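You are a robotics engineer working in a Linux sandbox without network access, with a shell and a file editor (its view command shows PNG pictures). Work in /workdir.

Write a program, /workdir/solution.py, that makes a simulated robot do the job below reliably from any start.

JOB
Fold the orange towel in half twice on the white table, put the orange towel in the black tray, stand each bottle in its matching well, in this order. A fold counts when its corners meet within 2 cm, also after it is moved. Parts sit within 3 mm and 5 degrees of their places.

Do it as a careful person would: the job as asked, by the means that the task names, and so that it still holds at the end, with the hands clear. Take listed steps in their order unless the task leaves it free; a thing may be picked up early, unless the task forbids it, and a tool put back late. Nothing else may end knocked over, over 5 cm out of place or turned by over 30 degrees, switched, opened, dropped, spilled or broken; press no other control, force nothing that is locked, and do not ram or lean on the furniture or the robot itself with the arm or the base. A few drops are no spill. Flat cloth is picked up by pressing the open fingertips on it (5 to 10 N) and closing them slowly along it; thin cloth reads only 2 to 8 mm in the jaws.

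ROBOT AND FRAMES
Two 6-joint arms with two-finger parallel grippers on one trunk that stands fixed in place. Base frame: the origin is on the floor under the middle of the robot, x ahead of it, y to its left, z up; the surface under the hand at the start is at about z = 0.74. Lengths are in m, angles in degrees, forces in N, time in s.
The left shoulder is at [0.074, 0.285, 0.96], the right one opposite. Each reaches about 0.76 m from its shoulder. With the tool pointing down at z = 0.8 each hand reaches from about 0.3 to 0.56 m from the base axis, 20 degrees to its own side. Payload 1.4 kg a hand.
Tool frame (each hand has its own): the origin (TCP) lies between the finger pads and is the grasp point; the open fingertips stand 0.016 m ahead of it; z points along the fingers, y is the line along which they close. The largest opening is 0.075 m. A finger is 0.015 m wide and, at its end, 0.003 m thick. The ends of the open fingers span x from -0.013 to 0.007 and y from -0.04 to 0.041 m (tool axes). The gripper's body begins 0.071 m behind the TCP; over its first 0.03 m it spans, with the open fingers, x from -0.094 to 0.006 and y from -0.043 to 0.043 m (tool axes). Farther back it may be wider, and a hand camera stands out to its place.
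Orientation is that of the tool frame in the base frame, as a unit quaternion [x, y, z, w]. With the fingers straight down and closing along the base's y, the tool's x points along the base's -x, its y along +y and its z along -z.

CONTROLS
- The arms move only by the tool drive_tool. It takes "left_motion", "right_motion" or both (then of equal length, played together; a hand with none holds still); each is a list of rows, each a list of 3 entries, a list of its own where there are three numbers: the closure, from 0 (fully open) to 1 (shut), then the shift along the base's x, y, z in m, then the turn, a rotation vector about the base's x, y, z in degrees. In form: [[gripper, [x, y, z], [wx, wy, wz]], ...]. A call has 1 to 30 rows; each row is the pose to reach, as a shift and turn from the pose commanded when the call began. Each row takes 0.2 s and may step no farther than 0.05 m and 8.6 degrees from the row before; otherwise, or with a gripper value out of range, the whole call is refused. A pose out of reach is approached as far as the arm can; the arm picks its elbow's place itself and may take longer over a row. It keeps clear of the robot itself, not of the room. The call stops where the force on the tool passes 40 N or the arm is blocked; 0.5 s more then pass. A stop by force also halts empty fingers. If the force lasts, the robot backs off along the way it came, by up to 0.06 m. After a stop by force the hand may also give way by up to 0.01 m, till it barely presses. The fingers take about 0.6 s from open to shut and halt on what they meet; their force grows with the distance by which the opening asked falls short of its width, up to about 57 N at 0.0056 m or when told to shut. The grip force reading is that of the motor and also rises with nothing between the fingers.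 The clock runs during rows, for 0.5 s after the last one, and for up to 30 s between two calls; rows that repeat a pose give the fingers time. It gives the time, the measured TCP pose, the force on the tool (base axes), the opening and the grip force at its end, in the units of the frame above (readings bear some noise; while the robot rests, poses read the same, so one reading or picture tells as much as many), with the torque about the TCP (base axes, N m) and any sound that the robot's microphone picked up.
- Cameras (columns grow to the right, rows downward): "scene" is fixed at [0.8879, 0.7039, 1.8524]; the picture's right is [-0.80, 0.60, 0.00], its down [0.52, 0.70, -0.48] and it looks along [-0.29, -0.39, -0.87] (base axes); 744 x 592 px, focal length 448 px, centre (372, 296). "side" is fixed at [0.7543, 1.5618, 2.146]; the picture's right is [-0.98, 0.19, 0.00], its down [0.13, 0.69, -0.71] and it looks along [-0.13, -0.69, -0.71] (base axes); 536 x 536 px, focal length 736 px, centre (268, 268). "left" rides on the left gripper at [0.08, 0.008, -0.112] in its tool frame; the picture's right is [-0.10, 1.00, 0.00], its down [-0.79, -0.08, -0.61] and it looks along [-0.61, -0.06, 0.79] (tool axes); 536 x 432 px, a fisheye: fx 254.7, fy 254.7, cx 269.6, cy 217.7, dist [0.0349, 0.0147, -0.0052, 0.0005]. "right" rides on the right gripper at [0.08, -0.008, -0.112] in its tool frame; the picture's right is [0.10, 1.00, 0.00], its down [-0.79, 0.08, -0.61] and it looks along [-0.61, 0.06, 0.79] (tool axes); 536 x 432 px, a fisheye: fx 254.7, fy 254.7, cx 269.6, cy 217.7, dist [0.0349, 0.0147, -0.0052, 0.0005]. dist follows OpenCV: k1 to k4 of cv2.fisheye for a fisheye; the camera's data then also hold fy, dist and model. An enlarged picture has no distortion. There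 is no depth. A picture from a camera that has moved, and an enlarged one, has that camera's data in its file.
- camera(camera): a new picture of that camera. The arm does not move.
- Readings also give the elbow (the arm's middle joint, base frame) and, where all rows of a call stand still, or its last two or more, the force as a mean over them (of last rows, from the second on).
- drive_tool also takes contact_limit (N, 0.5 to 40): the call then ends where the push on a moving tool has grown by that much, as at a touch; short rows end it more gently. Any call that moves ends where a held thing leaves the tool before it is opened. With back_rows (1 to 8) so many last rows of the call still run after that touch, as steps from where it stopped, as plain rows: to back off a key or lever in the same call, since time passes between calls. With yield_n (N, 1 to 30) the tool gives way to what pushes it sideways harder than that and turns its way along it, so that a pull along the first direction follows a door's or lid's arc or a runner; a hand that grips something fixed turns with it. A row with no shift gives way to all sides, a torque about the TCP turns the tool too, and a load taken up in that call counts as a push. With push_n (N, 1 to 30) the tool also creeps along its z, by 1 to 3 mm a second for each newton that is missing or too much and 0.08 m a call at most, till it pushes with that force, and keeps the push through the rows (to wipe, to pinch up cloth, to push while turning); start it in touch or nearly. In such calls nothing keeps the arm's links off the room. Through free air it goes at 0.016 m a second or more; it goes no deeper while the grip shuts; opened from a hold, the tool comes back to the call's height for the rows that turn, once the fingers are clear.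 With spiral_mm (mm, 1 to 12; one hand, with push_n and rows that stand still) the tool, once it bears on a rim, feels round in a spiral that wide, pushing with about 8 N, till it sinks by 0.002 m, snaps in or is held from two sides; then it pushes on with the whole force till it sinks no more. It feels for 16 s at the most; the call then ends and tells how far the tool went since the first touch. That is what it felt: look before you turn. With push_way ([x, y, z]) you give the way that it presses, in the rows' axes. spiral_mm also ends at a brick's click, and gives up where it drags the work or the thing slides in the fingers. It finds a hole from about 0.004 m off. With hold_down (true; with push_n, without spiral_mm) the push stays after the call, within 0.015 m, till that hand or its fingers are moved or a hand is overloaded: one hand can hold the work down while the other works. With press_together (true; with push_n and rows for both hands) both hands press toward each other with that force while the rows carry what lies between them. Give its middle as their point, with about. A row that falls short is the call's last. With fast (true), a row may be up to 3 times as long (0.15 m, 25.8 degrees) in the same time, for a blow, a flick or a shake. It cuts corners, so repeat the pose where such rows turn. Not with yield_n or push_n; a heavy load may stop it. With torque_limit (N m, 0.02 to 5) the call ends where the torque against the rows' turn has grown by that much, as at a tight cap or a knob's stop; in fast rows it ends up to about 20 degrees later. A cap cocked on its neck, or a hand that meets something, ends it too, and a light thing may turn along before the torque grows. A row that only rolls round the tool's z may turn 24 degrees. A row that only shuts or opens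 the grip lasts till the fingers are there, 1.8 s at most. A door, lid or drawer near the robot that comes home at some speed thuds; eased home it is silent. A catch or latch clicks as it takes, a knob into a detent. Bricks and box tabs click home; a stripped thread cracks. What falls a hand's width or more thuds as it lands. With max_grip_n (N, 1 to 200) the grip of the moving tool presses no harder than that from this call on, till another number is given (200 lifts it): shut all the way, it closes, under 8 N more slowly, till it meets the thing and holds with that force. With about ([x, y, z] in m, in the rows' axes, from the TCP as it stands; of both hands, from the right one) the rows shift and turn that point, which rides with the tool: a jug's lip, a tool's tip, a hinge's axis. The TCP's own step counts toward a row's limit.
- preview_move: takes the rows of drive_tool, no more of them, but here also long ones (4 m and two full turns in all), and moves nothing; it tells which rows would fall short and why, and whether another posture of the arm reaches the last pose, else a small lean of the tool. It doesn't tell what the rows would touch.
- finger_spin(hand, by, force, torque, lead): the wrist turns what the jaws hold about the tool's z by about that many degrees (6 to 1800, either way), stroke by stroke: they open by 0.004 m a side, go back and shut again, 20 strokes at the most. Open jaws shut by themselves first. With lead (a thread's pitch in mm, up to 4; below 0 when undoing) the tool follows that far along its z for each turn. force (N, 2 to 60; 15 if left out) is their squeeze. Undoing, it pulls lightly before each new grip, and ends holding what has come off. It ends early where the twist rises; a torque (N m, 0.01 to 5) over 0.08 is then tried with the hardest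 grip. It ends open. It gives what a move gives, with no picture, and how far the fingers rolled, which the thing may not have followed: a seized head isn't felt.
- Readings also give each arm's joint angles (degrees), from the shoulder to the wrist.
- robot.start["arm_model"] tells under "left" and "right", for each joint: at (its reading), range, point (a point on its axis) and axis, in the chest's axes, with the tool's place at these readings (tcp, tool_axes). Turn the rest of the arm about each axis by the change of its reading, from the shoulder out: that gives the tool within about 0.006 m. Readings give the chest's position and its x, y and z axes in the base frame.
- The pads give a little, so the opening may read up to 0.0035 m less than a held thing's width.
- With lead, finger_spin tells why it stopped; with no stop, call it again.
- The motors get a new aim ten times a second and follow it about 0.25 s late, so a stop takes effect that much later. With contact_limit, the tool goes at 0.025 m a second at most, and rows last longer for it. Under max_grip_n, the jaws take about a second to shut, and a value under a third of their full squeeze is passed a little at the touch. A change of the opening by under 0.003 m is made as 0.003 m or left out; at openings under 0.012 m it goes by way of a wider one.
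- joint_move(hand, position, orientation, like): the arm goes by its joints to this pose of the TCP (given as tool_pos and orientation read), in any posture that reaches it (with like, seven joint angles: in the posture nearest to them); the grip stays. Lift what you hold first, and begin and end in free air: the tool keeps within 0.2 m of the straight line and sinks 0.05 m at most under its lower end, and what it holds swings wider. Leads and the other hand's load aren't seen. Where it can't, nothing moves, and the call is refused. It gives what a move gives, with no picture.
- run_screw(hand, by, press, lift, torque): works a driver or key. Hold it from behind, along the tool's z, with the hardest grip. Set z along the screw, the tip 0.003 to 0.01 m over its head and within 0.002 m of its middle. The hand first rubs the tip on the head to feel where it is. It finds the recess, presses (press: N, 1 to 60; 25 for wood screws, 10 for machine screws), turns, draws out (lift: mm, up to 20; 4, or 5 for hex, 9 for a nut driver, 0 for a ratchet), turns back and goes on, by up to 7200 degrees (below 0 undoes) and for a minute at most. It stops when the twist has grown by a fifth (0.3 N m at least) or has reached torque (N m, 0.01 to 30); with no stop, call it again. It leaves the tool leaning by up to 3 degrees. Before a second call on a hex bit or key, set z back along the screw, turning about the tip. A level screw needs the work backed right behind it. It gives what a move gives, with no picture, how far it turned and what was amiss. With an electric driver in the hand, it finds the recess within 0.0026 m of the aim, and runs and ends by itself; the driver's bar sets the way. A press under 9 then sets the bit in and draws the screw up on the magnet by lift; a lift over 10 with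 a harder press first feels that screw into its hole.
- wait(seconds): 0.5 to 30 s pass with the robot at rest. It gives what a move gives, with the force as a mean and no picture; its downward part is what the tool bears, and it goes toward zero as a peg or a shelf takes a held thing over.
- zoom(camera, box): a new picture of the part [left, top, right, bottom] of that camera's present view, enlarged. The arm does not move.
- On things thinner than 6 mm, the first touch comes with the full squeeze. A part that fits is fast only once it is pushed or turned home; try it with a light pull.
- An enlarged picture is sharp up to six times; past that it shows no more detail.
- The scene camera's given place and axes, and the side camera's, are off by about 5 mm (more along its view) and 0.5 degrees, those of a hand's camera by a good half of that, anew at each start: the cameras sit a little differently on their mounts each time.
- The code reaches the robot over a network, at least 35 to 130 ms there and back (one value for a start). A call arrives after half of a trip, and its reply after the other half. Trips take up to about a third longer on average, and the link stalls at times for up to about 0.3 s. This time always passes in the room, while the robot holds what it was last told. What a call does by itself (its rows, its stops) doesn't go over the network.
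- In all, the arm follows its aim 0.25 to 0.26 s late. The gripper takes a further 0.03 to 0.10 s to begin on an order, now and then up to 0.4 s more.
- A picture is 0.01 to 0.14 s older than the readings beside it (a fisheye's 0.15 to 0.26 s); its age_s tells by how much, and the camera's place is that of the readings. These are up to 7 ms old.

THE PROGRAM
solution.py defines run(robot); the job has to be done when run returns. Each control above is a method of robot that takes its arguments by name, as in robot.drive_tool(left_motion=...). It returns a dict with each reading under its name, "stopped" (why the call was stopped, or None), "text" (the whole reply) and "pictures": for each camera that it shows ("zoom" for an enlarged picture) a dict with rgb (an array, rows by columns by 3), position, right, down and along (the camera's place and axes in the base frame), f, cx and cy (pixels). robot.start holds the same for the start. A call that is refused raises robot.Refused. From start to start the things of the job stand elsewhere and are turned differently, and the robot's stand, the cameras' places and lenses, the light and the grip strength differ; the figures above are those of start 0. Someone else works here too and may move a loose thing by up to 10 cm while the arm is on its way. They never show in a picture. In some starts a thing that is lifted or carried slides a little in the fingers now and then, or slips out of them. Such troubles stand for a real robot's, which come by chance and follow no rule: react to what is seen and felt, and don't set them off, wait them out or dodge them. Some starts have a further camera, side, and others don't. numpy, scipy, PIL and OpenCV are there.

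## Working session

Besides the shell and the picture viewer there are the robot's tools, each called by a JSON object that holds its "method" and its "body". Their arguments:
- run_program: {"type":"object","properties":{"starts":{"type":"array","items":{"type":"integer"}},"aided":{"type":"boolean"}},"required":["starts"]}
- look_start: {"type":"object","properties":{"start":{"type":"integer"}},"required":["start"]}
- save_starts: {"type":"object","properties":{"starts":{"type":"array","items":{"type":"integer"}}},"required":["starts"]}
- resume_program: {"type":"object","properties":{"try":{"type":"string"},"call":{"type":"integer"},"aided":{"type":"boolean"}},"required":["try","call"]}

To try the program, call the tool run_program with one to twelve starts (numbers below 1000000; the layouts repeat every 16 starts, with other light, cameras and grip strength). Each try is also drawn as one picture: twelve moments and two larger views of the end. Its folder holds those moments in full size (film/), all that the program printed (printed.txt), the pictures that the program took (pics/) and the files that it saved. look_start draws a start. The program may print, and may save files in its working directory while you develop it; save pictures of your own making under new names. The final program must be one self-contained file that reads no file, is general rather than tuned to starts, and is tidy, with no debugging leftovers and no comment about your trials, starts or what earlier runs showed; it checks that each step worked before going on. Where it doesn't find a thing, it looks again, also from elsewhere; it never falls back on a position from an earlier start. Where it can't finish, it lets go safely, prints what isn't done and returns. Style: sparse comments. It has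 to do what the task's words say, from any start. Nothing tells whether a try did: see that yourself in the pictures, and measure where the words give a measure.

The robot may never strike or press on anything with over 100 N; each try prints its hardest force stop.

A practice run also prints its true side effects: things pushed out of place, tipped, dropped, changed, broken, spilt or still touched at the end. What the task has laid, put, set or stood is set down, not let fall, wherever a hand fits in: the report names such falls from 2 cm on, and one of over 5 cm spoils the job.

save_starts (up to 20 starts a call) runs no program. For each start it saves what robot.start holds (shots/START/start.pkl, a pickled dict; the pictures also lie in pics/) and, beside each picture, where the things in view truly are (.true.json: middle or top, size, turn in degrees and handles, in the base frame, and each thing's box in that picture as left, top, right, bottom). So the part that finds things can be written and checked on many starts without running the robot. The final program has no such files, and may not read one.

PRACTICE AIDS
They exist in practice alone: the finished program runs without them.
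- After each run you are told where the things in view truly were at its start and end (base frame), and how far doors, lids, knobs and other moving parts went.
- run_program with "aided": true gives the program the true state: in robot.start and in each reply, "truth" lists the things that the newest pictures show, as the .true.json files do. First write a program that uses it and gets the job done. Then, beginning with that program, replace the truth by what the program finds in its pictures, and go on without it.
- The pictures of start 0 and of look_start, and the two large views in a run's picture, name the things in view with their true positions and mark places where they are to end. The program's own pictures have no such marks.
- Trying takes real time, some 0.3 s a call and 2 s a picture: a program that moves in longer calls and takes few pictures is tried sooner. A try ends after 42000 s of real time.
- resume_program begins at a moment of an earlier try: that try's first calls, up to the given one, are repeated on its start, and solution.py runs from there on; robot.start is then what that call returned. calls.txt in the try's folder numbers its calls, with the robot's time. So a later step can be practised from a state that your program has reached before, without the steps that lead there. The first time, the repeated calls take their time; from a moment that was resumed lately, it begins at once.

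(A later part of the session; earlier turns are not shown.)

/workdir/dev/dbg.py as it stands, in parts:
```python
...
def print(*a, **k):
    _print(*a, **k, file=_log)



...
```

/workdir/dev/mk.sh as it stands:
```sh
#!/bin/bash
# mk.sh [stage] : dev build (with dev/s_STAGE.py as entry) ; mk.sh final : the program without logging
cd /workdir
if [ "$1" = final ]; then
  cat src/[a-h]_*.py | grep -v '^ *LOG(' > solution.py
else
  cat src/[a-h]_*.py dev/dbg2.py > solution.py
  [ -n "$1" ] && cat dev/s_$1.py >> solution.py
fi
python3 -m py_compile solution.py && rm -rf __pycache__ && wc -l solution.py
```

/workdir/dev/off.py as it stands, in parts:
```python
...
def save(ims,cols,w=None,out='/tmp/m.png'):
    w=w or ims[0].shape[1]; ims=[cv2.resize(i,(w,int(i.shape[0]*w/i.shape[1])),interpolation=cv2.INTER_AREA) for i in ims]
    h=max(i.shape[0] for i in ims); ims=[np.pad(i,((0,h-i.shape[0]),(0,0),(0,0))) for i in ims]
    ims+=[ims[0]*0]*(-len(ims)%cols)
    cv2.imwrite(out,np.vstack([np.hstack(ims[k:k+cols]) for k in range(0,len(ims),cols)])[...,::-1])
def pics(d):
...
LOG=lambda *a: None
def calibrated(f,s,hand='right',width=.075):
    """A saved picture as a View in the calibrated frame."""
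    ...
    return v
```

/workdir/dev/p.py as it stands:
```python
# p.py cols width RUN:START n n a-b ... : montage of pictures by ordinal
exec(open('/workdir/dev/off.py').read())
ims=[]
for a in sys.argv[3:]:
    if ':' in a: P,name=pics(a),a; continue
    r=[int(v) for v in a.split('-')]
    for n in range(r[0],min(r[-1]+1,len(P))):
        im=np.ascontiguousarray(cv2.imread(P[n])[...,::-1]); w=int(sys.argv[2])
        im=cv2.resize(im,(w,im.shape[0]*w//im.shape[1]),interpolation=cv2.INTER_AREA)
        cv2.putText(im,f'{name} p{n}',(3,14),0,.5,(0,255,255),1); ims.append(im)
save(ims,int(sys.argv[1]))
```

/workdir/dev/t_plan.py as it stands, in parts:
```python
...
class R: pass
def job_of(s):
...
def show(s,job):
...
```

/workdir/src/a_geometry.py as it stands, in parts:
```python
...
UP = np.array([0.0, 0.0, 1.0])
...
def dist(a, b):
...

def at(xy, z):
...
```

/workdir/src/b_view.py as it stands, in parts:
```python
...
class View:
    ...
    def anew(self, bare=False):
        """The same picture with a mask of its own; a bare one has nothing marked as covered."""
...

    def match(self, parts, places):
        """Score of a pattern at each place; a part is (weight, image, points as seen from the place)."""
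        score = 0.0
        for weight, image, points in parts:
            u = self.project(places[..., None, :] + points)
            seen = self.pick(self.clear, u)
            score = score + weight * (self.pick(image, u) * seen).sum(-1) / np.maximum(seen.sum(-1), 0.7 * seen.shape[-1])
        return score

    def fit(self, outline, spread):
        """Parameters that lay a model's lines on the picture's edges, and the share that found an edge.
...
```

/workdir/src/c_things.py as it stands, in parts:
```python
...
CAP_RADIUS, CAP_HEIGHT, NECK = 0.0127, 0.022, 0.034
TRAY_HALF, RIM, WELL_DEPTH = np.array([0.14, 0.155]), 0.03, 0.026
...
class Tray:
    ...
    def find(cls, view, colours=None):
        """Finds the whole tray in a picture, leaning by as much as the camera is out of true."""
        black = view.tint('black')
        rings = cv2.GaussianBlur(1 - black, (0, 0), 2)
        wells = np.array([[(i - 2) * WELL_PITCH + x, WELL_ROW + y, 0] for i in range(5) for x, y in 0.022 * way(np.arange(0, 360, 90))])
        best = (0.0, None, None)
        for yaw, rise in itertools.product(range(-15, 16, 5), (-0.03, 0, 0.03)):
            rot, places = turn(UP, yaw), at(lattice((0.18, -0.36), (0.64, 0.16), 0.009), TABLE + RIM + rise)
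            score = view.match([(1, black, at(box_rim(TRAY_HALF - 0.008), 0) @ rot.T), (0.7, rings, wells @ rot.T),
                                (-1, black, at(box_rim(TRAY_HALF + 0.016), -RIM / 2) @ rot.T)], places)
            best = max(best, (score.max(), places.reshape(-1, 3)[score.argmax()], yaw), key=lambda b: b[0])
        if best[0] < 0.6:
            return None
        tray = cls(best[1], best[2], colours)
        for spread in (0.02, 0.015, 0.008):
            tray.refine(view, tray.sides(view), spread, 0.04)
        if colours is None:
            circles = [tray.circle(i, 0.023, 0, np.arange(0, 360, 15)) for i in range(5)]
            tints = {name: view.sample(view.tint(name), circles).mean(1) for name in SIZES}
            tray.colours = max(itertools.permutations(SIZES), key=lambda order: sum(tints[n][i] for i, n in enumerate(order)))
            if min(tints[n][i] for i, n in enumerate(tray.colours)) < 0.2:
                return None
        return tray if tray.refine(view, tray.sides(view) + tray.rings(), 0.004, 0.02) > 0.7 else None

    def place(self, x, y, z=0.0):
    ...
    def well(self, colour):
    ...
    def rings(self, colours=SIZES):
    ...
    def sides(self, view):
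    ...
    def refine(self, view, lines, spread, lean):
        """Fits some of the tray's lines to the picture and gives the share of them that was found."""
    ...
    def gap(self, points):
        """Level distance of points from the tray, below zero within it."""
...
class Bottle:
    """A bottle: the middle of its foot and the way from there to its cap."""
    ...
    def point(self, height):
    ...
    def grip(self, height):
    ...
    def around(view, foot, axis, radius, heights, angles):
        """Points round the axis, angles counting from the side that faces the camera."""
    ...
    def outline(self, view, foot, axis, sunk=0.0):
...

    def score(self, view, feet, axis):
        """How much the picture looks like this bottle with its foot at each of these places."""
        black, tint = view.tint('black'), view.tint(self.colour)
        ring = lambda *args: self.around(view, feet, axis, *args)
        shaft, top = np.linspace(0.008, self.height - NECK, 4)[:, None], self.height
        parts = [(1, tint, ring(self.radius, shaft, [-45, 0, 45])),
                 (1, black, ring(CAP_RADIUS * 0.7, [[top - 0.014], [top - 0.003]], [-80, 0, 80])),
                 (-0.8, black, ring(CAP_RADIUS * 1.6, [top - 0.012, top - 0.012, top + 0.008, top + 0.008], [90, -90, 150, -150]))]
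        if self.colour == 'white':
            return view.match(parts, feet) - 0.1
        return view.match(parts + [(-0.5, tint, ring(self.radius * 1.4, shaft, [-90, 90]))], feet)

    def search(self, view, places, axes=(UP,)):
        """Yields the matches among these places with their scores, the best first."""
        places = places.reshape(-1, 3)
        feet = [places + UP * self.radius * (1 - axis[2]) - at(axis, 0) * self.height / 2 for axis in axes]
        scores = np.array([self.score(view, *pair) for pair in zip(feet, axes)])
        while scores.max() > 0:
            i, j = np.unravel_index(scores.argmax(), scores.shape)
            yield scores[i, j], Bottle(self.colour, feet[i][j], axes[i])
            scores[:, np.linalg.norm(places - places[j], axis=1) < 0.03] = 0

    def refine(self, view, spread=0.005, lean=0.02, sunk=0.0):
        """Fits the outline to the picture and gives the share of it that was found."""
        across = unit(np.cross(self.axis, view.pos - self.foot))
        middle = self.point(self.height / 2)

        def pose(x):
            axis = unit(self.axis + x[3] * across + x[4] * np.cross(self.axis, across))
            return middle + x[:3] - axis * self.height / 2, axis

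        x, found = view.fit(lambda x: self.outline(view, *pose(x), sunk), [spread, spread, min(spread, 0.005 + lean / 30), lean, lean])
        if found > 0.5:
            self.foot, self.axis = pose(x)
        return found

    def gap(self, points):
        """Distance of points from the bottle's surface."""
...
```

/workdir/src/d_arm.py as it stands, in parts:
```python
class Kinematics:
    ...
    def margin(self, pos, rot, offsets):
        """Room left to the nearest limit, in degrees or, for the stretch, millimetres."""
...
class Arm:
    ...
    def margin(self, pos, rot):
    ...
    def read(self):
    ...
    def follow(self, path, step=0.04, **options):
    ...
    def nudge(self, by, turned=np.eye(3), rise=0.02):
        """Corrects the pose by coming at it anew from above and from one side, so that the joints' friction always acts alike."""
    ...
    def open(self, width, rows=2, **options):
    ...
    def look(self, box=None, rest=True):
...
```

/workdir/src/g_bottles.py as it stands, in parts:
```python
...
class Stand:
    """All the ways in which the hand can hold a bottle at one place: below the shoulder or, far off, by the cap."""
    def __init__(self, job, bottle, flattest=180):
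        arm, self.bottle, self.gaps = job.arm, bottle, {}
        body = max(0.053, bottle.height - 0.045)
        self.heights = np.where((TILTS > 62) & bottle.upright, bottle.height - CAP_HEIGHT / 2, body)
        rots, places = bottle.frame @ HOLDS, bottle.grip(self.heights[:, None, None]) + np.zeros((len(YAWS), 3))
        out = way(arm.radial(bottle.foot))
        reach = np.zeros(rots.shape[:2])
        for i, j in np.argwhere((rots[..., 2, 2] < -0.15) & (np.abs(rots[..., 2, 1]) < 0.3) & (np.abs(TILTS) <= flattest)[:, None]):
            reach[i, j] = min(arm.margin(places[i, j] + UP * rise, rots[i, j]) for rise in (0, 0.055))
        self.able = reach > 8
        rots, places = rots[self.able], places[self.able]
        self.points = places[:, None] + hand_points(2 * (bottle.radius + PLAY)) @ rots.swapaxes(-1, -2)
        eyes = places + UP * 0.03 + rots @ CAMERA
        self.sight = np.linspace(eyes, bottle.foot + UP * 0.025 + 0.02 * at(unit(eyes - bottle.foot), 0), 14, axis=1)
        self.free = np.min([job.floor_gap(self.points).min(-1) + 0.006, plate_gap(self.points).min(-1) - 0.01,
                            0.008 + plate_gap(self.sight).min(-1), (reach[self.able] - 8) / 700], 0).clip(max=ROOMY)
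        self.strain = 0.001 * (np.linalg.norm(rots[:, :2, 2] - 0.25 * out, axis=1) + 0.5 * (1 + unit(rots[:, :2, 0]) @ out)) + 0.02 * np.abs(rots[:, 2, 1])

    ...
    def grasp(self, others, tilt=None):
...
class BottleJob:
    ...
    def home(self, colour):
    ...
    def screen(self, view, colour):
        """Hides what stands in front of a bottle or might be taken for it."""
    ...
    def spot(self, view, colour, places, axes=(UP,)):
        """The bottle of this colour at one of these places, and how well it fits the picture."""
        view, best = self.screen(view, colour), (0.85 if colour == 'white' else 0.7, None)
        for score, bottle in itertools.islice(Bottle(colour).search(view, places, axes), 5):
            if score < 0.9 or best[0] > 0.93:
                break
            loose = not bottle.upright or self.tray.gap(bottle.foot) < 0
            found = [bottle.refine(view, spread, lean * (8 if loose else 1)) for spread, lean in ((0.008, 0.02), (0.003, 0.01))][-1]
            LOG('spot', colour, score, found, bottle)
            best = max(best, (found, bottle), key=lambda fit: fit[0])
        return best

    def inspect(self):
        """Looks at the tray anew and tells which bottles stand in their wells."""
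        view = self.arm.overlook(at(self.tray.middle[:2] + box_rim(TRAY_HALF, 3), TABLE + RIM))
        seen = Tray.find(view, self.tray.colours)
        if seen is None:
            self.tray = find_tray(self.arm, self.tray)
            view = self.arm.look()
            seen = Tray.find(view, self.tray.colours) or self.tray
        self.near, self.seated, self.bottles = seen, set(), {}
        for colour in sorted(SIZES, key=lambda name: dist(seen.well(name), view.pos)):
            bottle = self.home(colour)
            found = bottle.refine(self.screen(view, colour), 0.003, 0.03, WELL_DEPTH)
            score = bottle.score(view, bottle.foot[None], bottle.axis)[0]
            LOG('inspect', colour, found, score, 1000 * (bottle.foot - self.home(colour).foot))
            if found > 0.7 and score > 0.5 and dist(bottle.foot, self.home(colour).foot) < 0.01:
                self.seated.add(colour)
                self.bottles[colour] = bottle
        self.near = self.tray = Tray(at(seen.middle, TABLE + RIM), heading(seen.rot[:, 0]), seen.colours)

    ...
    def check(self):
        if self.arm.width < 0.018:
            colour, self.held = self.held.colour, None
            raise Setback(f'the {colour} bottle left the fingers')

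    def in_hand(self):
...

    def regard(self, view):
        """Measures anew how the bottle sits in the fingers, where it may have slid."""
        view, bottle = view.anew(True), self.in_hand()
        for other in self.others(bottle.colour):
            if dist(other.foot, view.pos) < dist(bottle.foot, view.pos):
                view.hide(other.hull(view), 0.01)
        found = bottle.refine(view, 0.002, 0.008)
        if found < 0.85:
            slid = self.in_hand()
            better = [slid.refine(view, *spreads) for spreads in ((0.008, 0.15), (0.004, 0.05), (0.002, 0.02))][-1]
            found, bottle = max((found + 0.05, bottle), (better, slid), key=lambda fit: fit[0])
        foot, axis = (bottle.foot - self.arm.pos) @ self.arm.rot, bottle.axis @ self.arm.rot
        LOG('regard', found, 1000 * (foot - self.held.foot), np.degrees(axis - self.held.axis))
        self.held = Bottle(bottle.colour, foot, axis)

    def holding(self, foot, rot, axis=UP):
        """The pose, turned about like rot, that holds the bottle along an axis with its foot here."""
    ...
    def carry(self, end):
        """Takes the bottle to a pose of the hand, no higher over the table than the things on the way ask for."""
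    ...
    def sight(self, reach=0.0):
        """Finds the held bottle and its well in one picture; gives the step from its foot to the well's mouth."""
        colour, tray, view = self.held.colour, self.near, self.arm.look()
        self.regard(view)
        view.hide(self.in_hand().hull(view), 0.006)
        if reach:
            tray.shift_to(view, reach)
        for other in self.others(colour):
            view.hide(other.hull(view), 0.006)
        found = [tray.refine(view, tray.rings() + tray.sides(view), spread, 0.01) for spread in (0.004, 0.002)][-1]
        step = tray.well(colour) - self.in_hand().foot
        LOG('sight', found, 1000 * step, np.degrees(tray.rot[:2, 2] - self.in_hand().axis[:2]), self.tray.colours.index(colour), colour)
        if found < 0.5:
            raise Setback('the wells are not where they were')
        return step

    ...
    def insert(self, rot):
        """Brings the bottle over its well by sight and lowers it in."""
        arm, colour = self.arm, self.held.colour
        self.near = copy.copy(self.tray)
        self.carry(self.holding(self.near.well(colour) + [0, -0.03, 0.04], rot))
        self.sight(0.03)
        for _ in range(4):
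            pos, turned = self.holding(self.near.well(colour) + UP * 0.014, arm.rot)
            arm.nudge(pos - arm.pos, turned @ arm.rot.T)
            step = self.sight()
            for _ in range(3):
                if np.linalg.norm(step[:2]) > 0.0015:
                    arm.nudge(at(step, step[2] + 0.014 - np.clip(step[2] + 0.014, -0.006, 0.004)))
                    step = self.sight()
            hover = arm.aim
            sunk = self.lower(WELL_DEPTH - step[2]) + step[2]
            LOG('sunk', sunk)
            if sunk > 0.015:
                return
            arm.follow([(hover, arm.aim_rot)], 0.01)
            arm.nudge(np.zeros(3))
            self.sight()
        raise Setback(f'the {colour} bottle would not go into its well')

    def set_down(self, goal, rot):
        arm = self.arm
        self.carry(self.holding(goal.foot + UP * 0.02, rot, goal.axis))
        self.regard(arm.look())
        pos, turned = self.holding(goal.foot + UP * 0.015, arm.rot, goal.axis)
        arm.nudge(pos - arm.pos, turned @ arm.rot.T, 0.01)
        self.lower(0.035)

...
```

```bash
cd /workdir && python3 - <<'E'
import re
def sub(f,a,b,n=1):
    s=open(f).read(); assert s.count(a)>=1,(f,a); open(f,'w').write(s.replace(a,b) if n==0 else s.replace(a,b,n))
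c='src/c_things.py'; g='src/g_bottles.py'; d='src/d_arm.py'
sub(c,"""        return tray if tray.refine(view, tray.sides(view) + tray.rings(), 0.004, 0.02) > 0.7 else None
""","""        whole = tray.refine(view, tray.sides(view) + tray.rings(), 0.004, 0.02) > 0.7
        return tray if whole or colours and tray.refine(view, tray.sides(view), 0.002, 0.01) > 0.75 else None
""")
sub(c,"""    def score(self, view, feet, axis):
        \"\"\"How much the picture looks like this bottle with its foot at each of these places.\"\"\"
        black, tint = view.tint('black'), view.tint(self.colour)
        ring = lambda *args: self.around(view, feet, axis, *args)
        shaft, top = np.linspace(0.008, self.height - NECK, 4)[:, None], self.height
        parts = [(1, tint, ring(self.radius, shaft, [-45, 0, 45])),
                 (1, black, ring(CAP_RADIUS * 0.7, [[top - 0.014], [top - 0.003]], [-80, 0, 80])),
                 (-0.8, black, ring(CAP_RADIUS * 1.6, [top - 0.012, top - 0.012, top + 0.008, top + 0.008], [90, -90, 150, -150]))]
        if self.colour == 'white':
            return view.match(parts, feet) - 0.1
        return view.match(parts + [(-0.5, tint, ring(self.radius * 1.4, shaft, [-90, 90]))], feet)
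""","""    def pattern(self, view, feet, axis, sunk=0.0):
        \"\"\"The coloured shaft, the black cap and what sets them off, for the bottle with its foot at each of these places.\"\"\"
        black, tint = view.tint('black'), view.tint(self.colour)
        ring = lambda *args: self.around(view, feet, axis, *args)
        shaft, top = np.linspace(sunk + 0.008, self.height - NECK, 4)[:, None], self.height
        return [(1, tint, ring(self.radius, shaft, [-45, 0, 45])),
                (1, black, ring(CAP_RADIUS * 0.7, [[top - 0.014], [top - 0.003]], [-80, 0, 80])),
                (-0.8, black, ring(CAP_RADIUS * 1.6, [top - 0.012, top - 0.012, top + 0.008, top + 0.008], [90, -90, 150, -150])),
                (-0.1 if self.colour == 'white' else -0.5, tint, ring(self.radius * 1.4, shaft, [-90, 90]))]

    def shows(self, view, sunk=0.0):
        \"\"\"How fully both shaft and cap are seen in their colours.\"\"\"
        feet = self.foot[None]
        return min(view.match([part], feet, 0.35)[0] for part in self.pattern(view, feet, self.axis, sunk)[:2])
""")
sub(c,"scores = np.array([self.score(view, *pair) for pair in zip(feet, axes)])","scores = np.array([view.match(self.pattern(view, foot, axis), foot) for foot, axis in zip(feet, axes)])")
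sub(c,"""        x, found = view.fit(lambda x: self.outline(view, *pose(x), sunk), [spread, spread, min(spread, 0.005 + lean / 30), lean, lean])
        if found > 0.5:
""","""        return self._fit(view, pose, [spread, spread, min(spread, 0.005 + lean / 30), lean, lean], sunk)

    def refine_held(self, view, pos, rot, slack):
        \"\"\"As refine, for a bottle that can only slide between the pads and swivel on them.\"\"\"
        def pose(x):
            swivel = cv2.Rodrigues(rot @ [x[3], x[4], 0])[0]
            return pos + swivel @ (self.point(x[2]) - pos) + rot @ [x[0], x[1], 0], swivel @ self.axis

        return self._fit(view, pose, [0.001 + 0.0003 * slack, 0.001, 0.0015 * slack, 0.004, 0.007 * slack ** 1.6])

    def _fit(self, view, pose, spreads, sunk=0.0):
        x, found = view.fit(lambda x: self.outline(view, *pose(x), sunk), spreads)
        if found > 0.5:
""")
b='src/b_view.py'
sub(b,"def match(self, parts, places):","def match(self, parts, places, least=0.7):")
sub(b,"0.7 * seen.shape[-1])","least * seen.shape[-1])")
sub(g,"""        view, best = self.screen(view, colour), (0.85 if colour == 'white' else 0.7, None)
        for score, bottle in itertools.islice(Bottle(colour).search(view, places, axes), 5):
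            if score < 0.9 or best[0] > 0.93:
                break
            loose = not bottle.upright or self.tray.gap(bottle.foot) < 0
            found = [bottle.refine(view, spread, lean * (8 if loose else 1)) for spread, lean in ((0.008, 0.02), (0.003, 0.01))][-1]
            LOG('spot', colour, score, found, bottle)
            best = max(best, (found, bottle), key=lambda fit: fit[0])
""","""        view, best = self.screen(view, colour), (0.85 if colour == 'white' else 0.7, None)
        for score, bottle in itertools.islice(Bottle(colour).search(view, places, axes), 5):
            if score < 0.9 or best[0] > 0.93:
                break
            loose = not bottle.upright or self.tray.gap(bottle.foot) < 0
            found = [bottle.refine(view, spread, lean * (8 if loose else 1)) for spread, lean in ((0.008, 0.02), (0.003, 0.01))][-1]
            LOG('spot', colour, bottle.upright, score, found, bottle.shows(view), bottle)
            best = max(best, (min(found, bottle.shows(view) + 0.15) - 0.04 * loose, bottle), key=lambda fit: fit[0])
""")
sub(g,"""            bottle = self.home(colour)
            found = bottle.refine(self.screen(view, colour), 0.003, 0.03, WELL_DEPTH)
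            score = bottle.score(view, bottle.foot[None], bottle.axis)[0]
            LOG('inspect', colour, found, score, 1000 * (bottle.foot - self.home(colour).foot))
            if found > 0.7 and score > 0.5 and dist(bottle.foot, self.home(colour).foot) < 0.01:
""","""            bottle, screened = self.home(colour), self.screen(view, colour)
            found = bottle.refine(screened, 0.003, 0.02, WELL_DEPTH)
            LOG('inspect', colour, found, bottle.shows(screened, WELL_DEPTH), 1000 * (bottle.foot - self.home(colour).foot))
            if found > 0.65 and bottle.shows(screened, WELL_DEPTH) > 0.7 and dist(bottle.foot, self.home(colour).foot) < 0.01:
""")
sub(g,"if self.arm.width < 0.018:","if self.arm.width < 0.018 or 'left the tool' in str(self.rig.last['stopped']):")
sub(g,"""    def regard(self, view):
""","""    def regard(self, view, doubt=0.7):
""")
sub(g,"""        found = bottle.refine(view, 0.002, 0.008)
        if found < 0.85:
            slid = self.in_hand()
            better = [slid.refine(view, *spreads) for spreads in ((0.008, 0.15), (0.004, 0.05), (0.002, 0.02))][-1]
            found, bottle = max((found + 0.05, bottle), (better, slid), key=lambda fit: fit[0])
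""","""        found = bottle.refine_held(view, self.arm.pos, self.arm.rot, 1.3)
        if found < doubt:
            slid = self.in_hand()
            better = [slid.refine_held(view, self.arm.pos, self.arm.rot, slack) for slack in (8, 4, 1.5)][-1]
            found, bottle = max((found + 0.06, bottle), (better, slid), key=lambda fit: fit[0])
""")
sub(g,"""        self.regard(view)
        view.hide""","""        self.regard(view, 0.9 if reach else 0.7)
        view.hide""")
sub(g,"""        self.carry(self.holding(self.near.well(colour) + [0, -0.03, 0.04], rot))
        self.sight(0.03)
        for _ in range(4):
""","""        self.carry(self.holding(self.near.well(colour) + [0, -0.035, 0.04], rot))
        for _ in range(4):
            self.sight(0.03)
""")
sub(g,"""            arm.follow([(hover, arm.aim_rot)], 0.01)
            arm.nudge(np.zeros(3))
            self.sight()
""","""            arm.follow([(hover + step, arm.aim_rot) for step in ([0, 0, 0.026], [0, -0.035, 0.026])], 0.01)
            self.check()
""")
sub(g,"self.regard(arm.look())","self.regard(arm.look(), 0.9)")
sub(g,"self.able = reach > 8","self.able = reach > min(8, reach.max() - 4)")
sub(g,"reach = np.zeros(rots.shape[:2])","reach = np.full(rots.shape[:2], -99.0)")
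sub(g,"(reach[self.able] - 8) / 700]","(reach[self.able] - 8).clip(0) / 700]")
E
cat > /tmp/t.py <<'E'
exec(open('/workdir/dev/t_plan.py').read().split("if sys.argv")[0])
job=job_of(14)
for p in ((.79,-.21),(.8146,-.211),(.84,-.2)):
    job.bottles={'green':Bottle('green',at(p,.74))}; job.seated=set(); s=Stand(job,job.bottles['green']); g=s.grasp([])
    print(job.arm.margin(job.bottles['green'].grip(g.height),g.hold), s.able.sum()); show(p,job)
P=pics('043:4')
for n in (37,38,39,40,42,43,44,45):
    v=calibrated(P[n],4,width=.035); 
    if n==37:
        b=Bottle('blue',v.tcp-UP*.055); print([b.refine(v.anew(True),.005,.005) for _ in range(2)]); held=((b.foot-v.tcp)@v.R,b.axis@v.R)
    mk=lambda: Bottle('blue',v.tcp+v.R@held[0],v.R@held[1])
    b=mk(); f=b.refine_held(v.anew(True),v.tcp,v.R,1.3); s=mk(); f2=[s.refine_held(v.anew(True),v.tcp,v.R,k) for k in (8,4,1.5)][-1]
    print(n,round(f,2),1000*(b.foot-v.tcp)@v.R,round(math.degrees(math.acos(b.axis[2])),1),'|',round(f2,2),1000*(s.foot-v.tcp)@v.R,round(math.degrees(math.acos(s.axis[2])),1))
E
python3 /tmp/t.py
```

```text
19.785921003227347 11
(0.79, -0.21) g* t75>75 10>-10 13/13 | g t40>40 -10>50 16/16 0s
1.9802707425145005 2
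(0.8146, -0.211) g* t80>80 10>-50 -1/2 | g t10>10 -10>50 16/16 0s
-24.31873076000035 2
(0.84, -0.2) g* t80>80 10>-50 -1/2 | g t10>10 -10>50 16/16 0s
[0.7903225806451613, 0.8225806451612904]
37 0.81 [16.4876 -2.5624 45.783 ] 0.8 | 0.82 [17.0467 -2.7455 46.5608] 2.3
38 0.82 [16.045  -2.8811 45.6067] 1.4 | 0.84 [16.1192 -3.0566 47.4864] 0.7
39 0.82 [16.3781 -2.8259 45.317 ] 1.2 | 0.82 [16.5372 -2.9926 47.6502] 1.0
40 0.84 [15.7874 -2.8547 45.8161] 1.8 | 0.82 [15.8264 -2.7619 46.6486] 1.1
42 0.81 [15.6263 -3.     46.2507] 20.3 | 0.82 [17.4997 -3.2228 47.6793] 17.4
43 0.81 [16.1721 -2.8859 46.9333] 20.2 | 0.82 [15.8203 -2.818  48.2837] 18.1
44 0.79 [16.3166 -2.9433 46.56  ] 20.4 | 0.79 [16.3287 -2.9164 47.5009] 18.4
45 0.82 [15.8387 -2.9336 46.3689] 20.4 | 0.84 [15.9794 -3.0533 48.2479] 18.4
```

```bash
cd /workdir && python3 - <<'E'
def sub(f,a,b,n=1):
    s=open(f).read(); assert s.count(a)>=1,(f,a); open(f,'w').write(s.replace(a,b) if n==0 else s.replace(a,b,n))
c='src/c_things.py'; g='src/g_bottles.py'
sub(c,"[0.001 + 0.0003 * slack, 0.001, ","[0.001 + 0.0003 * slack, 0.002, ")
sub(g,"reach.max() - 4)","reach.max() - 12)")
sub(g,"[(hover + step, arm.aim_rot) for step in ([0, 0, 0.026], [0, -0.035, 0.026])]","[(hover + [0, aside, 0.026], arm.aim_rot) for aside in (0, -0.035)]")
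E
cat > dev/sub.py <<'E'
def sub(f,a,b,n=1):
    f=f if '/' in f else __import__('glob').glob(f'/workdir/src/{f}_*.py')[0]
    s=open(f).read(); assert s.count(a)>=1,(f,a); open(f,'w').write(s.replace(a,b) if n==0 else s.replace(a,b,n))
E
dev/mk.sh bot
```

```text
1770 solution.py
```

{"method": "run_program", "body": {"starts": [4,5,10,12,14,27], "aided": true}}

```text
start 4: the program ran to its end; ended at 365 s after 278 calls; force stops 0; side effects: none; picture: runs/044_start4/film.png
truly, at the start (base frame, m): orange towel middle [0.543, 0.241, 0.76], its own corners [[0.516, 0.29, 0.743], [0.416, 0.228, 0.743], [0.679, 0.142, 0.745], [0.58, 0.362, 0.744]], 34% lying open; white table top [0.65, 0.015, 0.74], turned -90.0 degrees; black tray top [0.47, -0.208, 0.744], turned -90.0 degrees; glaze bottle middle [0.37, -0.38, 0.795], turned -150.0 degrees; polish bottle middle [0.534, -0.501, 0.795], turned -34.0 degrees; sealant bottle middle [0.709, -0.353, 0.79], turned -66.0 degrees; compound bottle middle [0.383, -0.514, 0.79], turned -171.0 degrees; wax bottle middle [0.491, -0.424, 0.785], turned 53.0 degrees; black tray middle [0.47, -0.175, 0.755], turned -90.0 degrees
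truly, at the end (base frame, m): orange towel middle [0.543, 0.241, 0.76], its own corners [[0.516, 0.29, 0.743], [0.416, 0.228, 0.743], [0.679, 0.142, 0.745], [0.58, 0.362, 0.744]], 34% lying open; white table top [0.65, 0.015, 0.74], turned -90.0 degrees; black tray top [0.47, -0.208, 0.744], turned -90.0 degrees; glaze bottle middle [0.579, -0.056, 0.799], turned -111.0 degrees; polish bottle middle [0.524, -0.056, 0.799], turned -13.0 degrees; sealant bottle middle [0.469, -0.056, 0.794], turned -63.0 degrees; compound bottle middle [0.416, -0.055, 0.794], turned -132.0 degrees; wax bottle middle [0.491, -0.424, 0.785], turned 53.0 degrees; black tray middle [0.47, -0.175, 0.755], turned -90.0 degrees
truly, parts that move: brown kit box lid flap turns from 90 (shut) to 0 (open) degrees: 0 at the start, 0 to 0 on the way, 0 at the end

start 5: the program ran to its end; ended at 252 s after 148 calls; force stops 0; side effects: none; picture: runs/044_start5/film.png
truly, at the start (base frame, m): orange towel middle [0.368, 0.237, 0.761], its own corners [[0.336, 0.307, 0.743], [0.25, 0.215, 0.743], [0.524, 0.147, 0.746], [0.393, 0.35, 0.746]], 30% lying open; white table top [0.5, 0.015, 0.74], turned -90.0 degrees; black tray top [0.32, -0.208, 0.744], turned -90.0 degrees; glaze bottle middle [0.297, -0.411, 0.795], turned -22.0 degrees; polish bottle middle [0.202, -0.494, 0.795], turned -43.0 degrees; sealant bottle middle [0.614, -0.326, 0.79], turned 104.0 degrees; compound bottle middle [0.535, -0.355, 0.79], turned 24.0 degrees; wax bottle middle [0.464, -0.414, 0.785], turned -92.0 degrees; black tray middle [0.32, -0.175, 0.755], turned -90.0 degrees; timing belt middle [0.38, -0.835, 0.751], turned 0.0 degrees
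truly, at the end (base frame, m): orange towel middle [0.368, 0.237, 0.761], its own corners [[0.336, 0.307, 0.743], [0.25, 0.215, 0.743], [0.524, 0.147, 0.746], [0.393, 0.35, 0.746]], 30% lying open; white table top [0.5, 0.015, 0.74], turned -90.0 degrees; black tray top [0.32, -0.208, 0.744], turned -90.0 degrees; glaze bottle middle [0.297, -0.411, 0.795], turned -22.0 degrees; polish bottle middle [0.202, -0.494, 0.795], turned -43.0 degrees; sealant bottle middle [0.614, -0.326, 0.79], turned 104.0 degrees; compound bottle middle [0.535, -0.355, 0.79], turned 24.0 degrees; wax bottle middle [0.464, -0.414, 0.785], turned -92.0 degrees; black tray middle [0.32, -0.175, 0.755], turned -90.0 degrees; oil filter box middle [0.76, -0.695, 0.795], turned -84.0 degrees

start 10: the program ran to its end; ended at 436 s after 331 calls; force stops 0; side effects: none; picture: runs/044_start10/film.png
truly, at the start (base frame, m): orange towel middle [0.391, 0.441, 0.758], its own corners [[0.297, 0.494, 0.743], [0.282, 0.376, 0.743], [0.572, 0.387, 0.745], [0.384, 0.566, 0.743]], 36% lying open; white table top [0.5, 0.165, 0.74], turned -90.0 degrees; black tray top [0.32, -0.058, 0.744], turned -90.0 degrees; glaze bottle middle [0.537, -0.105, 0.795], turned 32.0 degrees; polish bottle middle [0.228, -0.286, 0.795], turned -157.0 degrees; sealant bottle middle [0.314, -0.278, 0.79], turned -179.0 degrees; compound bottle middle [0.374, -0.335, 0.79], turned 69.0 degrees; wax bottle middle [0.691, -0.154, 0.785], turned -141.0 degrees; black tray middle [0.32, -0.025, 0.755], turned -90.0 degrees
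truly, at the end (base frame, m): orange towel middle [0.391, 0.441, 0.758], its own corners [[0.297, 0.494, 0.743], [0.282, 0.376, 0.743], [0.572, 0.387, 0.745], [0.384, 0.566, 0.743]], 36% lying open; white table top [0.5, 0.165, 0.74], turned -90.0 degrees; black tray top [0.32, -0.058, 0.744], turned -90.0 degrees; glaze bottle middle [0.429, 0.094, 0.799], turned 61.0 degrees; polish bottle middle [0.375, 0.094, 0.799], turned -56.0 degrees; sealant bottle middle [0.319, 0.094, 0.794], turned -179.0 degrees; compound bottle middle [0.265, 0.094, 0.794], turned 58.0 degrees; wax bottle middle [0.213, 0.095, 0.789], turned -1.0 degrees; black tray middle [0.32, -0.025, 0.755], turned -90.0 degrees

start 12: the program ran to its end; ended at 425 s after 312 calls; force stops 0; side effects: none; picture: runs/044_start12/film.png
truly, at the start (base frame, m): orange towel middle [0.568, 0.34, 0.758], its own corners [[0.517, 0.393, 0.743], [0.452, 0.284, 0.743], [0.734, 0.286, 0.746], [0.581, 0.444, 0.743]], 36% lying open; white table top [0.65, 0.115, 0.74], turned -90.0 degrees; black tray top [0.47, -0.108, 0.744], turned -90.0 degrees; glaze bottle middle [0.397, -0.325, 0.795], turned 175.0 degrees; polish bottle middle [0.549, -0.28, 0.795], turned -102.0 degrees; sealant bottle middle [0.729, -0.203, 0.79], turned 67.0 degrees; compound bottle middle [0.321, -0.295, 0.79], turned -160.0 degrees; wax bottle middle [0.527, -0.355, 0.785], turned 179.0 degrees; black tray middle [0.47, -0.075, 0.755], turned -90.0 degrees; timing belt middle [0.53, -0.735, 0.751], turned 0.0 degrees; brown kit box lid flap middle [0.485, -0.841, 0.741], turned to 0.0 degrees (shut 90.0, open 0.0); brown kit box left lid wing middle [0.374, -0.943, 0.741], turned to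 0.0 degrees (shut 90.0, open 0.0)
truly, at the end (base frame, m): orange towel middle [0.568, 0.34, 0.758], its own corners [[0.517, 0.393, 0.743], [0.452, 0.284, 0.743], [0.734, 0.286, 0.746], [0.581, 0.444, 0.743]], 36% lying open; white table top [0.65, 0.115, 0.74], turned -90.0 degrees; black tray top [0.47, -0.108, 0.744], turned -90.0 degrees; glaze bottle middle [0.58, 0.044, 0.799], turned -155.0 degrees; polish bottle middle [0.525, 0.045, 0.799], turned -97.0 degrees; sealant bottle middle [0.471, 0.045, 0.794], turned 47.0 degrees; compound bottle middle [0.416, 0.044, 0.794], turned -160.0 degrees; wax bottle middle [0.363, 0.045, 0.789], turned -109.0 degrees; black tray middle [0.47, -0.075, 0.755], turned -90.0 degrees
truly, parts that move: brown kit box lid flap turns from 90 (shut) to 0 (open) degrees: 0 at the start, 0 to 0 on the way, 0 at the end; brown kit box left lid wing turns from 90 (shut) to 0 (open) degrees: 0 at the start, 0 to 0 on the way, 0 at the end

start 14: the program ran to its end; ended at 393 s after 300 calls; force stops 0; side effects: none; picture: runs/044_start14/film.png
truly, at the start (base frame, m): orange towel middle [0.505, 0.301, 0.761], its own corners [[0.462, 0.36, 0.743], [0.394, 0.252, 0.743], [0.676, 0.253, 0.745], [0.519, 0.42, 0.744]], 30% lying open; white table top [0.65, 0.115, 0.74], turned -90.0 degrees; black tray top [0.47, -0.108, 0.744], turned -90.0 degrees; glaze bottle middle [0.437, -0.388, 0.795], turned -154.0 degrees; polish bottle middle [0.514, -0.387, 0.795], turned -126.0 degrees; sealant bottle middle [0.534, -0.306, 0.79], turned -42.0 degrees; compound bottle middle [0.339, -0.334, 0.79], turned 60.0 degrees; wax bottle middle [0.788, -0.207, 0.785], turned 98.0 degrees;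 black tray middle [0.47, -0.075, 0.755], turned -90.0 degrees
truly, at the end (base frame, m): orange towel middle [0.505, 0.301, 0.761], its own corners [[0.462, 0.36, 0.743], [0.394, 0.252, 0.743], [0.676, 0.253, 0.745], [0.519, 0.42, 0.744]], 30% lying open; white table top [0.65, 0.115, 0.74], turned -90.0 degrees; black tray top [0.47, -0.107, 0.744], turned -90.0 degrees; glaze bottle middle [0.579, 0.046, 0.799], turned -115.0 degrees; polish bottle middle [0.524, 0.046, 0.799], turned -107.0 degrees; sealant bottle middle [0.471, 0.047, 0.794], turned -32.0 degrees; compound bottle middle [0.416, 0.045, 0.794], turned 74.0 degrees; wax bottle middle [0.393, -0.347, 0.785], turned 130.0 degrees; black tray middle [0.47, -0.074, 0.755], turned -90.0 degrees

start 27: the program ran to its end; ended at 328 s after 245 calls; force stops 0; side effects: none; picture: runs/044_start27/film.png
truly, at the start (base frame, m): orange towel middle [0.482, 0.33, 0.759], its own corners [[0.441, 0.406, 0.744], [0.368, 0.296, 0.743], [0.646, 0.242, 0.745], [0.479, 0.433, 0.747]], 32% lying open; white table top [0.65, 0.115, 0.74], turned -90.0 degrees; black tray top [0.47, -0.108, 0.744], turned -90.0 degrees; glaze bottle middle [0.496, -0.403, 0.795], turned -163.0 degrees; polish bottle middle [0.49, -0.294, 0.795], turned -110.0 degrees; sealant bottle middle [0.338, -0.301, 0.79], turned 148.0 degrees; compound bottle middle [0.413, -0.314, 0.79], turned 54.0 degrees; wax bottle middle [0.42, -0.432, 0.785], turned 91.0 degrees; black tray middle [0.47, -0.075, 0.755], turned -90.0 degrees
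truly, at the end (base frame, m): orange towel middle [0.482, 0.33, 0.759], its own corners [[0.441, 0.406, 0.744], [0.368, 0.296, 0.743], [0.646, 0.242, 0.745], [0.479, 0.433, 0.747]], 32% lying open; white table top [0.65, 0.115, 0.74], turned -90.0 degrees; black tray top [0.47, -0.108, 0.744], turned -90.0 degrees; glaze bottle middle [0.58, 0.044, 0.799], turned -123.0 degrees; polish bottle middle [0.526, 0.044, 0.799], turned -139.0 degrees; sealant bottle middle [0.47, 0.044, 0.794], turned 157.0 degrees; compound bottle middle [0.417, 0.044, 0.794], turned 65.0 degrees; wax bottle middle [0.42, -0.432, 0.785], turned 91.0 degrees; timing belt middle [0.53, -0.735, 0.751], turned 0.0 degrees; black tray middle [0.47, -0.075, 0.755], turned -90.0 degrees
truly, parts that move: brown kit box lid flap turns from 90 (shut) to 0 (open) degrees: 0 at the start, 0 to 0 on the way, 0 at the end
```

```bash
cd /workdir; for s in 4 5 10 12 14 27; do echo "== $s"; grep -E 'setback|crash|Error' runs/044_start$s/log.txt | cut -c1-110 | head -8; grep inspect runs/044_start$s/log.txt | tail -5 | awk '{printf "%s %s %s | ", $4,$5,$6}'; echo; done; grep 'inspect green' runs/044_start{4,27,14}/log.txt | cut -c1-120 | head -12
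```

```text
== 4
[187 p45] setback the green bottle is not where it was
[201 p49] setback the green bottle is not where it was
[212 p52] setback the green bottle is not where it was
[226 p56] setback the green bottle is not where it was
[237 p59] setback the green bottle is not where it was
[251 p63] setback the green bottle is not where it was
[262 p66] setback the green bottle is not where it was
[276 p70] setback the green bottle is not where it was
green 0.6800 0.3210 | yellow 1.0000 0.9897 | blue 1.0000 0.9802 | red 1.0000 0.9993 | white 1.0000 0.9769 | 
== 5
[45 p14] setback the green bottle is not where it was
[62 p19] setback the green bottle is not where it was
[73 p22] setback the green bottle is not where it was
[90 p27] setback the green bottle is not where it was
[101 p30] setback the green bottle is not where it was
[118 p35] setback the green bottle is not where it was
[129 p38] setback the green bottle is not where it was
[146 p43] setback the green bottle is not where it was
green 0.6600 0.1286 | yellow 0.6200 0.3333 | blue 0.5000 0.0000 | red 0.4600 0.0000 | white 0.2800 0.0000 | 
== 10
[205 p49] setback there is no room to move the green bottle
[267 p69] setback there is no room to move the green bottle
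[302 p80] setback there is no room to move the green bottle
green 1.0000 0.4845 | yellow 1.0000 0.9407 | blue 0.9800 0.9463 | red 1.0000 0.8845 | white 1.0000 0.9910 | 
== 12
[48 p15] setback the white bottle is not where it was
[109 p29] setback the red bottle is not where it was
[236 p57] setback the green bottle is not where it was
[250 p61] setback the green bottle is not where it was
[273 p68] setback another bottle is in the way of the yellow one
green 0.9600 0.7460 | yellow 1.0000 0.9140 | blue 1.0000 0.8538 | red 1.0000 0.8864 | white 0.9750 0.7728 | 
== 14
[45 p14] setback the white bottle is not where it was
[67 p20] setback the white bottle left the fingers
[216 p52] setback the green bottle is not where it was
[248 p59] setback the green bottle is not where it was
[259 p62] setback the green bottle is not where it was
[273 p66] setback the green bottle is not where it was
[284 p69] setback the green bottle is not where it was
[298 p73] setback the green bottle is not where it was
green 0.6800 0.3312 | yellow 1.0000 0.9474 | blue 1.0000 0.9247 | red 1.0000 0.8760 | white 0.9750 0.8327 | 
== 27
[154 p37] setback the green bottle is not where it was
[168 p41] setback the green bottle is not where it was
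[179 p44] setback the green bottle is not where it was
[193 p48] setback the green bottle is not where it was
[204 p51] setback the green bottle is not where it was
[218 p55] setback the green bottle is not where it was
[229 p58] setback the green bottle is not where it was
[243 p62] setback the green bottle is not where it was
green 0.6800 0.3333 | yellow 1.0000 0.9869 | blue 1.0000 0.9422 | red 1.0000 0.8696 | white 0.9500 0.8798 | 
runs/044_start4/log.txt:[39 p12] inspect green 0.6400 0.3333 [-3.   2.8  0.9]
runs/044_start4/log.txt:[192 p46] inspect green 0.6800 0.1961 [2.4 1.1 1.3]
runs/044_start4/log.txt:[206 p50] inspect green 0.7000 0.3119 [1.6 0.6 1.6]
runs/044_start4/log.txt:[217 p53] inspect green 0.6800 0.3108 [1.3 2.2 1.9]
runs/044_start4/log.txt:[231 p57] inspect green 0.6600 0.2732 [1.6 0.3 1.5]
runs/044_start4/log.txt:[242 p60] inspect green 0.7000 0.2675 [1.7 0.3 1.5]
runs/044_start4/log.txt:[256 p64] inspect green 0.6400 0.3333 [0.7 2.2 1.4]
runs/044_start4/log.txt:[267 p67] inspect green 0.6800 0.3210 [1.3049 1.042  1.2174]
runs/044_start27/log.txt:[39 p12] inspect green 0.6400 0.3333 [ 3.1 -0.3  2. ]
runs/044_start27/log.txt:[159 p38] inspect green 0.6400 0.3333 [ 0.3 -0.1  2.5]
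runs/044_start27/log.txt:[173 p42] inspect green 0.6600 0.3333 [2.2 0.3 2.1]
runs/044_start27/log.txt:[184 p45] inspect green 0.6800 0.3333 [ 1.5 -0.1  1.9]
```

```bash
cd /workdir && grep -h 'spot green' runs/044_start{4,5,27}/log.txt | cut -c1-120 | awk 'NR%9<2' | head -12; grep -hE 'p15\] spot white|p29\] spot red' runs/044_start12/log.txt | cut -c1-120; python3 dev/p.py 3 500 044:4 45 044:5 14 044:12 15 29 044:10 49 90; grep -c . runs/044_start10/log.txt; tail -n 8 runs/044_start10/log.txt | cut -c1-100
```

```text
[42 p13] spot green True 1.4742 1.0000 0.7935 foot [ 507.1 -425.9  732.4] err [15.7 -1.6 -7.6]
[198 p48] spot green True 1.5069 1.0000 0.7309 foot [ 507.5 -422.5  736.8] err [16.2  1.7 -3.2]
[198 p48] spot green True 0.9131 0.6610 0.2852 foot [341.4 -67.1 764.1] err [-146.9  355.1   24. ]
[209 p51] spot green False 1.2040 0.6667 0.5707 foot [368.9 -68.2 772.2] err [-143.   319.2    3.2]
[209 p51] spot green False 1.1216 0.9032 0.4627 foot [ 475.4 -417.6  767.5] err [ 28.3  -3.5 -15. ]
[220 p54] spot green False 0.9997 0.5000 0.0000 foot [ 513.1 -519.1  761. ] err [ 33.8 -51.6 -24. ]
[223 p55] spot green True 1.4865 1.0000 0.6574 foot [ 503.  -421.1  740.4] err [11.9  3.   0.4]
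[234 p58] spot green False 1.2878 0.7778 0.6109 foot [355.  -55.4 774.9] err [-155.3  328.7   -2.6]
[234 p58] spot green False 1.2634 0.9032 0.4505 foot [ 475.2 -418.1  768.7] err [ 28.1  -4.1 -15.4]
[245 p61] spot green False 0.9722 0.3387 0.0000 foot [ 596.8 -499.8  761. ] err [ 74. -44. -24.]
[248 p62] spot green True 1.5063 1.0000 0.7313 foot [ 506.8 -422.4  736.8] err [15.4  1.8 -3.2]
[259 p65] spot green False 1.2211 0.8043 0.6535 foot [354.3 -56.5 775. ] err [-156.   327.8   -1.4]
[48 p15] spot white True 1.9002 0.7455 0.8333 foot [ 414.8 -311.1  740.9] err [17.7 14.5  0.9]
[48 p15] spot white True 1.2391 0.8000 0.8333 foot [ 414.5 -311.5  741.3] err [17.3 14.   1.3]
[48 p15] spot white True 1.0275 0.0968 0.6739 foot [ 400.4 -285.7  740. ] err [ 3.4 39.3  0. ]
[109 p29] spot red False 1.1193 0.6452 0.5865 foot [ 542.2 -258.8  772.1] err [ 47.4  26.  -30.8]
309
[328 p88] spot green False 1.0000 0.4222 0.0000 foot [513.  116.4 761. ] err [268.2 -10.5 -28. ]
[328 p88] spot green False 0.9495 0.7568 0.0000 foot [457.9 -17.6 762.4] err [237.3 -69.8 -14.9]
[331 p89] spot green True 1.3095 0.9808 0.4189 foot [208.6  68.  755.8] err [ -3.8 -25.5  11.8]
[331 p89] spot green True 1.0000 0.6286 0.0000 foot [354.7 -44.  772.2] err [ 144.6 -138.9   28.1]
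[331 p89] spot green False 1.1245 0.8113 0.4211 foot [224.7 108.  769.9] err [  0.2 -30.2 -14. ]
[331 p89] spot green False 0.9942 0.8095 0.0000 foot [ 231.1 -147.7  765.2] err [  -8.6 -277.5  -13.
[331 p89] spot green False 0.9779 0.8810 0.4424 foot [218.8  82.8 790. ] err [-11.4 -53.6  -2. ]
[331 p89] end 435.7000
```

View /tmp/m.png

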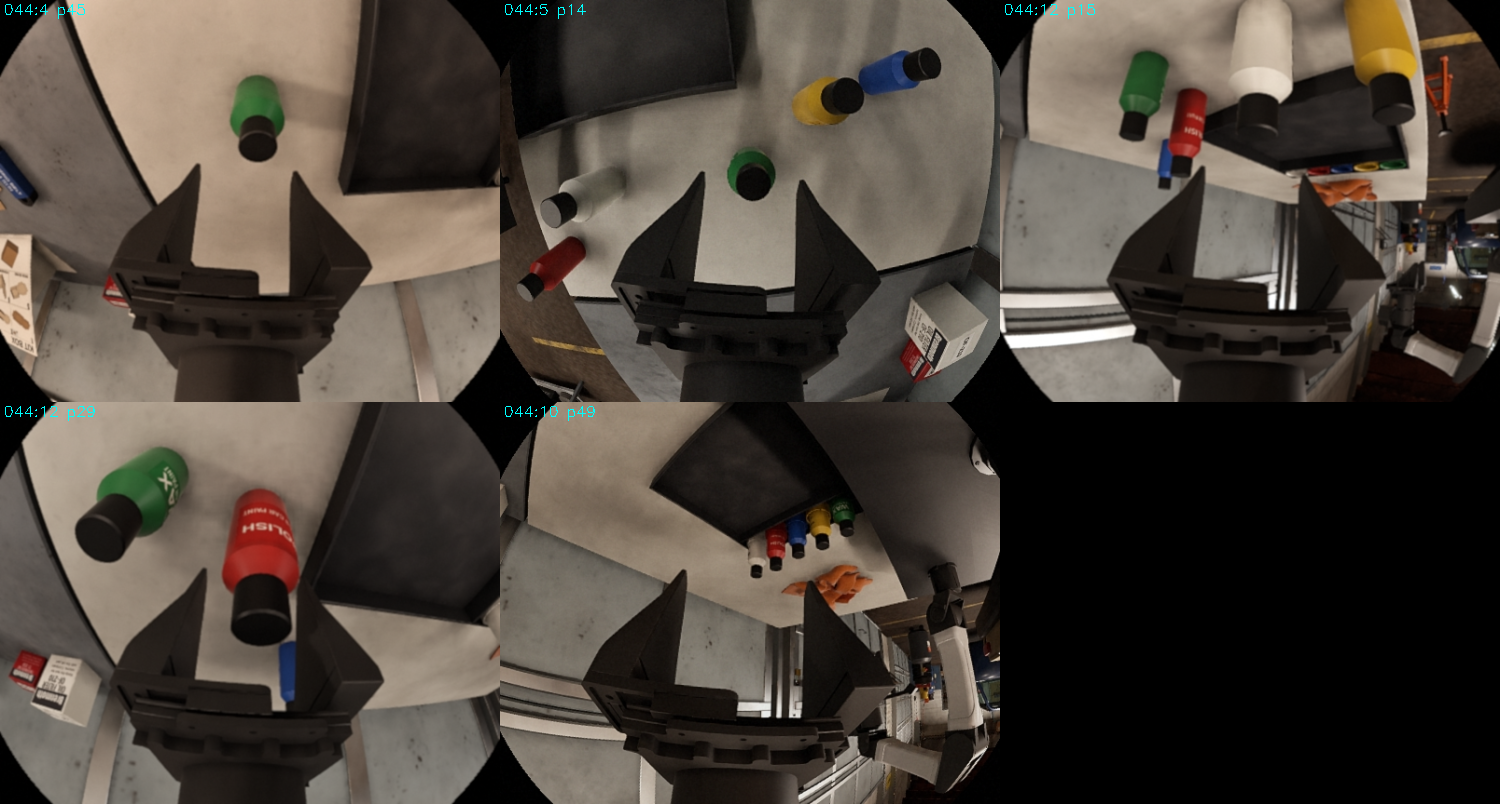

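```bash
cd /workdir && ls runs/044_start4/pics | sed -n 5,9p; grep -h 'p45\] spot' runs/044_start4/log.txt | cut -c1-120; grep -h 'p14\] spot' runs/044_start5/log.txt | cut -c1-120; grep -hE 'p2[0-9]\] spot red' runs/044_start12/log.txt | cut -c1-120 | head -5; grep -hE 'p1[34]\] spot (red|white)' runs/044_start12/log.txt | cut -c1-120 | head -8
cat > /tmp/t.py <<'E'
exec(open('/workdir/dev/off.py').read())
ims=[]
for r,s,n,box in (('044',4,45,(230,60,330,190)),('044',5,14,(220,130,320,260)),('044',10,49,(255,90,400,200)),('044',12,29,(60,30,340,280))):
    v=calibrated(pics(f'{r}:{s}')[n],s); l,t,rr,b=box
    k=lambda a: cv2.resize(np.ascontiguousarray((a[t:b,l:rr] if a.ndim==3 else np.dstack([a[t:b,l:rr]*255]*3)).astype(np.uint8)),(260,260))
    ims+=[k(v.raw),k(v.tint('green')),k(v.tint('black'))]
    g=v.tint('green')>.1; print(np.percentile(v.hsv[t:b,l:rr][g[t:b,l:rr]],[20,50,80],axis=0).T.round(2).tolist())
save(ims,6)
E
python3 /tmp/t.py
```

```text
000_scene.json
000_scene.png
000_side.json
000_side.png
005_right.json
[187 p45] spot green True 1.7521 0.9677 0.3022 foot [ 501.7 -421.   738. ] err [10.7  3.3 -2. ]
[45 p14] spot green True 1.9701 1.0000 0.1507 foot [ 470.3 -414.   739.5] err [ 6.7  0.2 -0.5]
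[65 p20] spot red False 0.9511 0.6613 0.0000 foot [ 533.5 -258.9  776.8] err [ 36.8  28.9 -33.6]
[109 p29] spot red False 1.1193 0.6452 0.5865 foot [ 542.2 -258.8  772.1] err [ 47.4  26.  -30.8]
[42 p13] spot red True 1.8410 1.0000 0.8796 foot [ 560.4 -255.6  738.4] err [11.1 24.5 -1.6]
[42 p13] spot white True 1.5636 0.9661 0.7470 foot [ 410.4 -310.7  737.2] err [13.6 14.5 -2.8]
[42 p13] spot white True 1.4624 0.3387 0.9172 foot [ 310.4 -183.9  740. ] err [-86.6 141.1   0. ]
[42 p13] spot white True 1.3982 0.4839 0.7692 foot [ 302.4 -103.9  740. ] err [-94.6 221.1   0. ]
[42 p13] spot white True 1.3916 0.4516 0.9998 foot [ 318.4 -223.9  740. ] err [-78.6 101.1   0. ]
[42 p13] spot white True 1.3769 0.4194 0.6150 foot [ 494.4 -215.9  740. ] err [ 97.4 109.1   0. ]
[42 p13] spot white False 1.8930 0.4516 0.9930 foot [ 701.4 -335.9  761. ] err [249.4 -10.9 -34. ]
[42 p13] spot white False 1.8890 0.5968 0.9898 foot [ 600.9 -435.1  770.6] err [201.3 -55.2 -23.4]
[[121.98, 127.76, 130.65], [0.4, 0.48, 0.54], [0.58, 0.67, 0.76]]
[[120.28, 129.77, 133.33], [0.47, 0.56, 0.61], [0.34, 0.51, 0.71]]
[[112.27, 121.61, 128.06], [0.44, 0.57, 0.68], [0.15, 0.27, 0.41]]
[[122.62, 128.54, 129.9], [0.4, 0.49, 0.54], [0.53, 0.74, 0.84]]
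```

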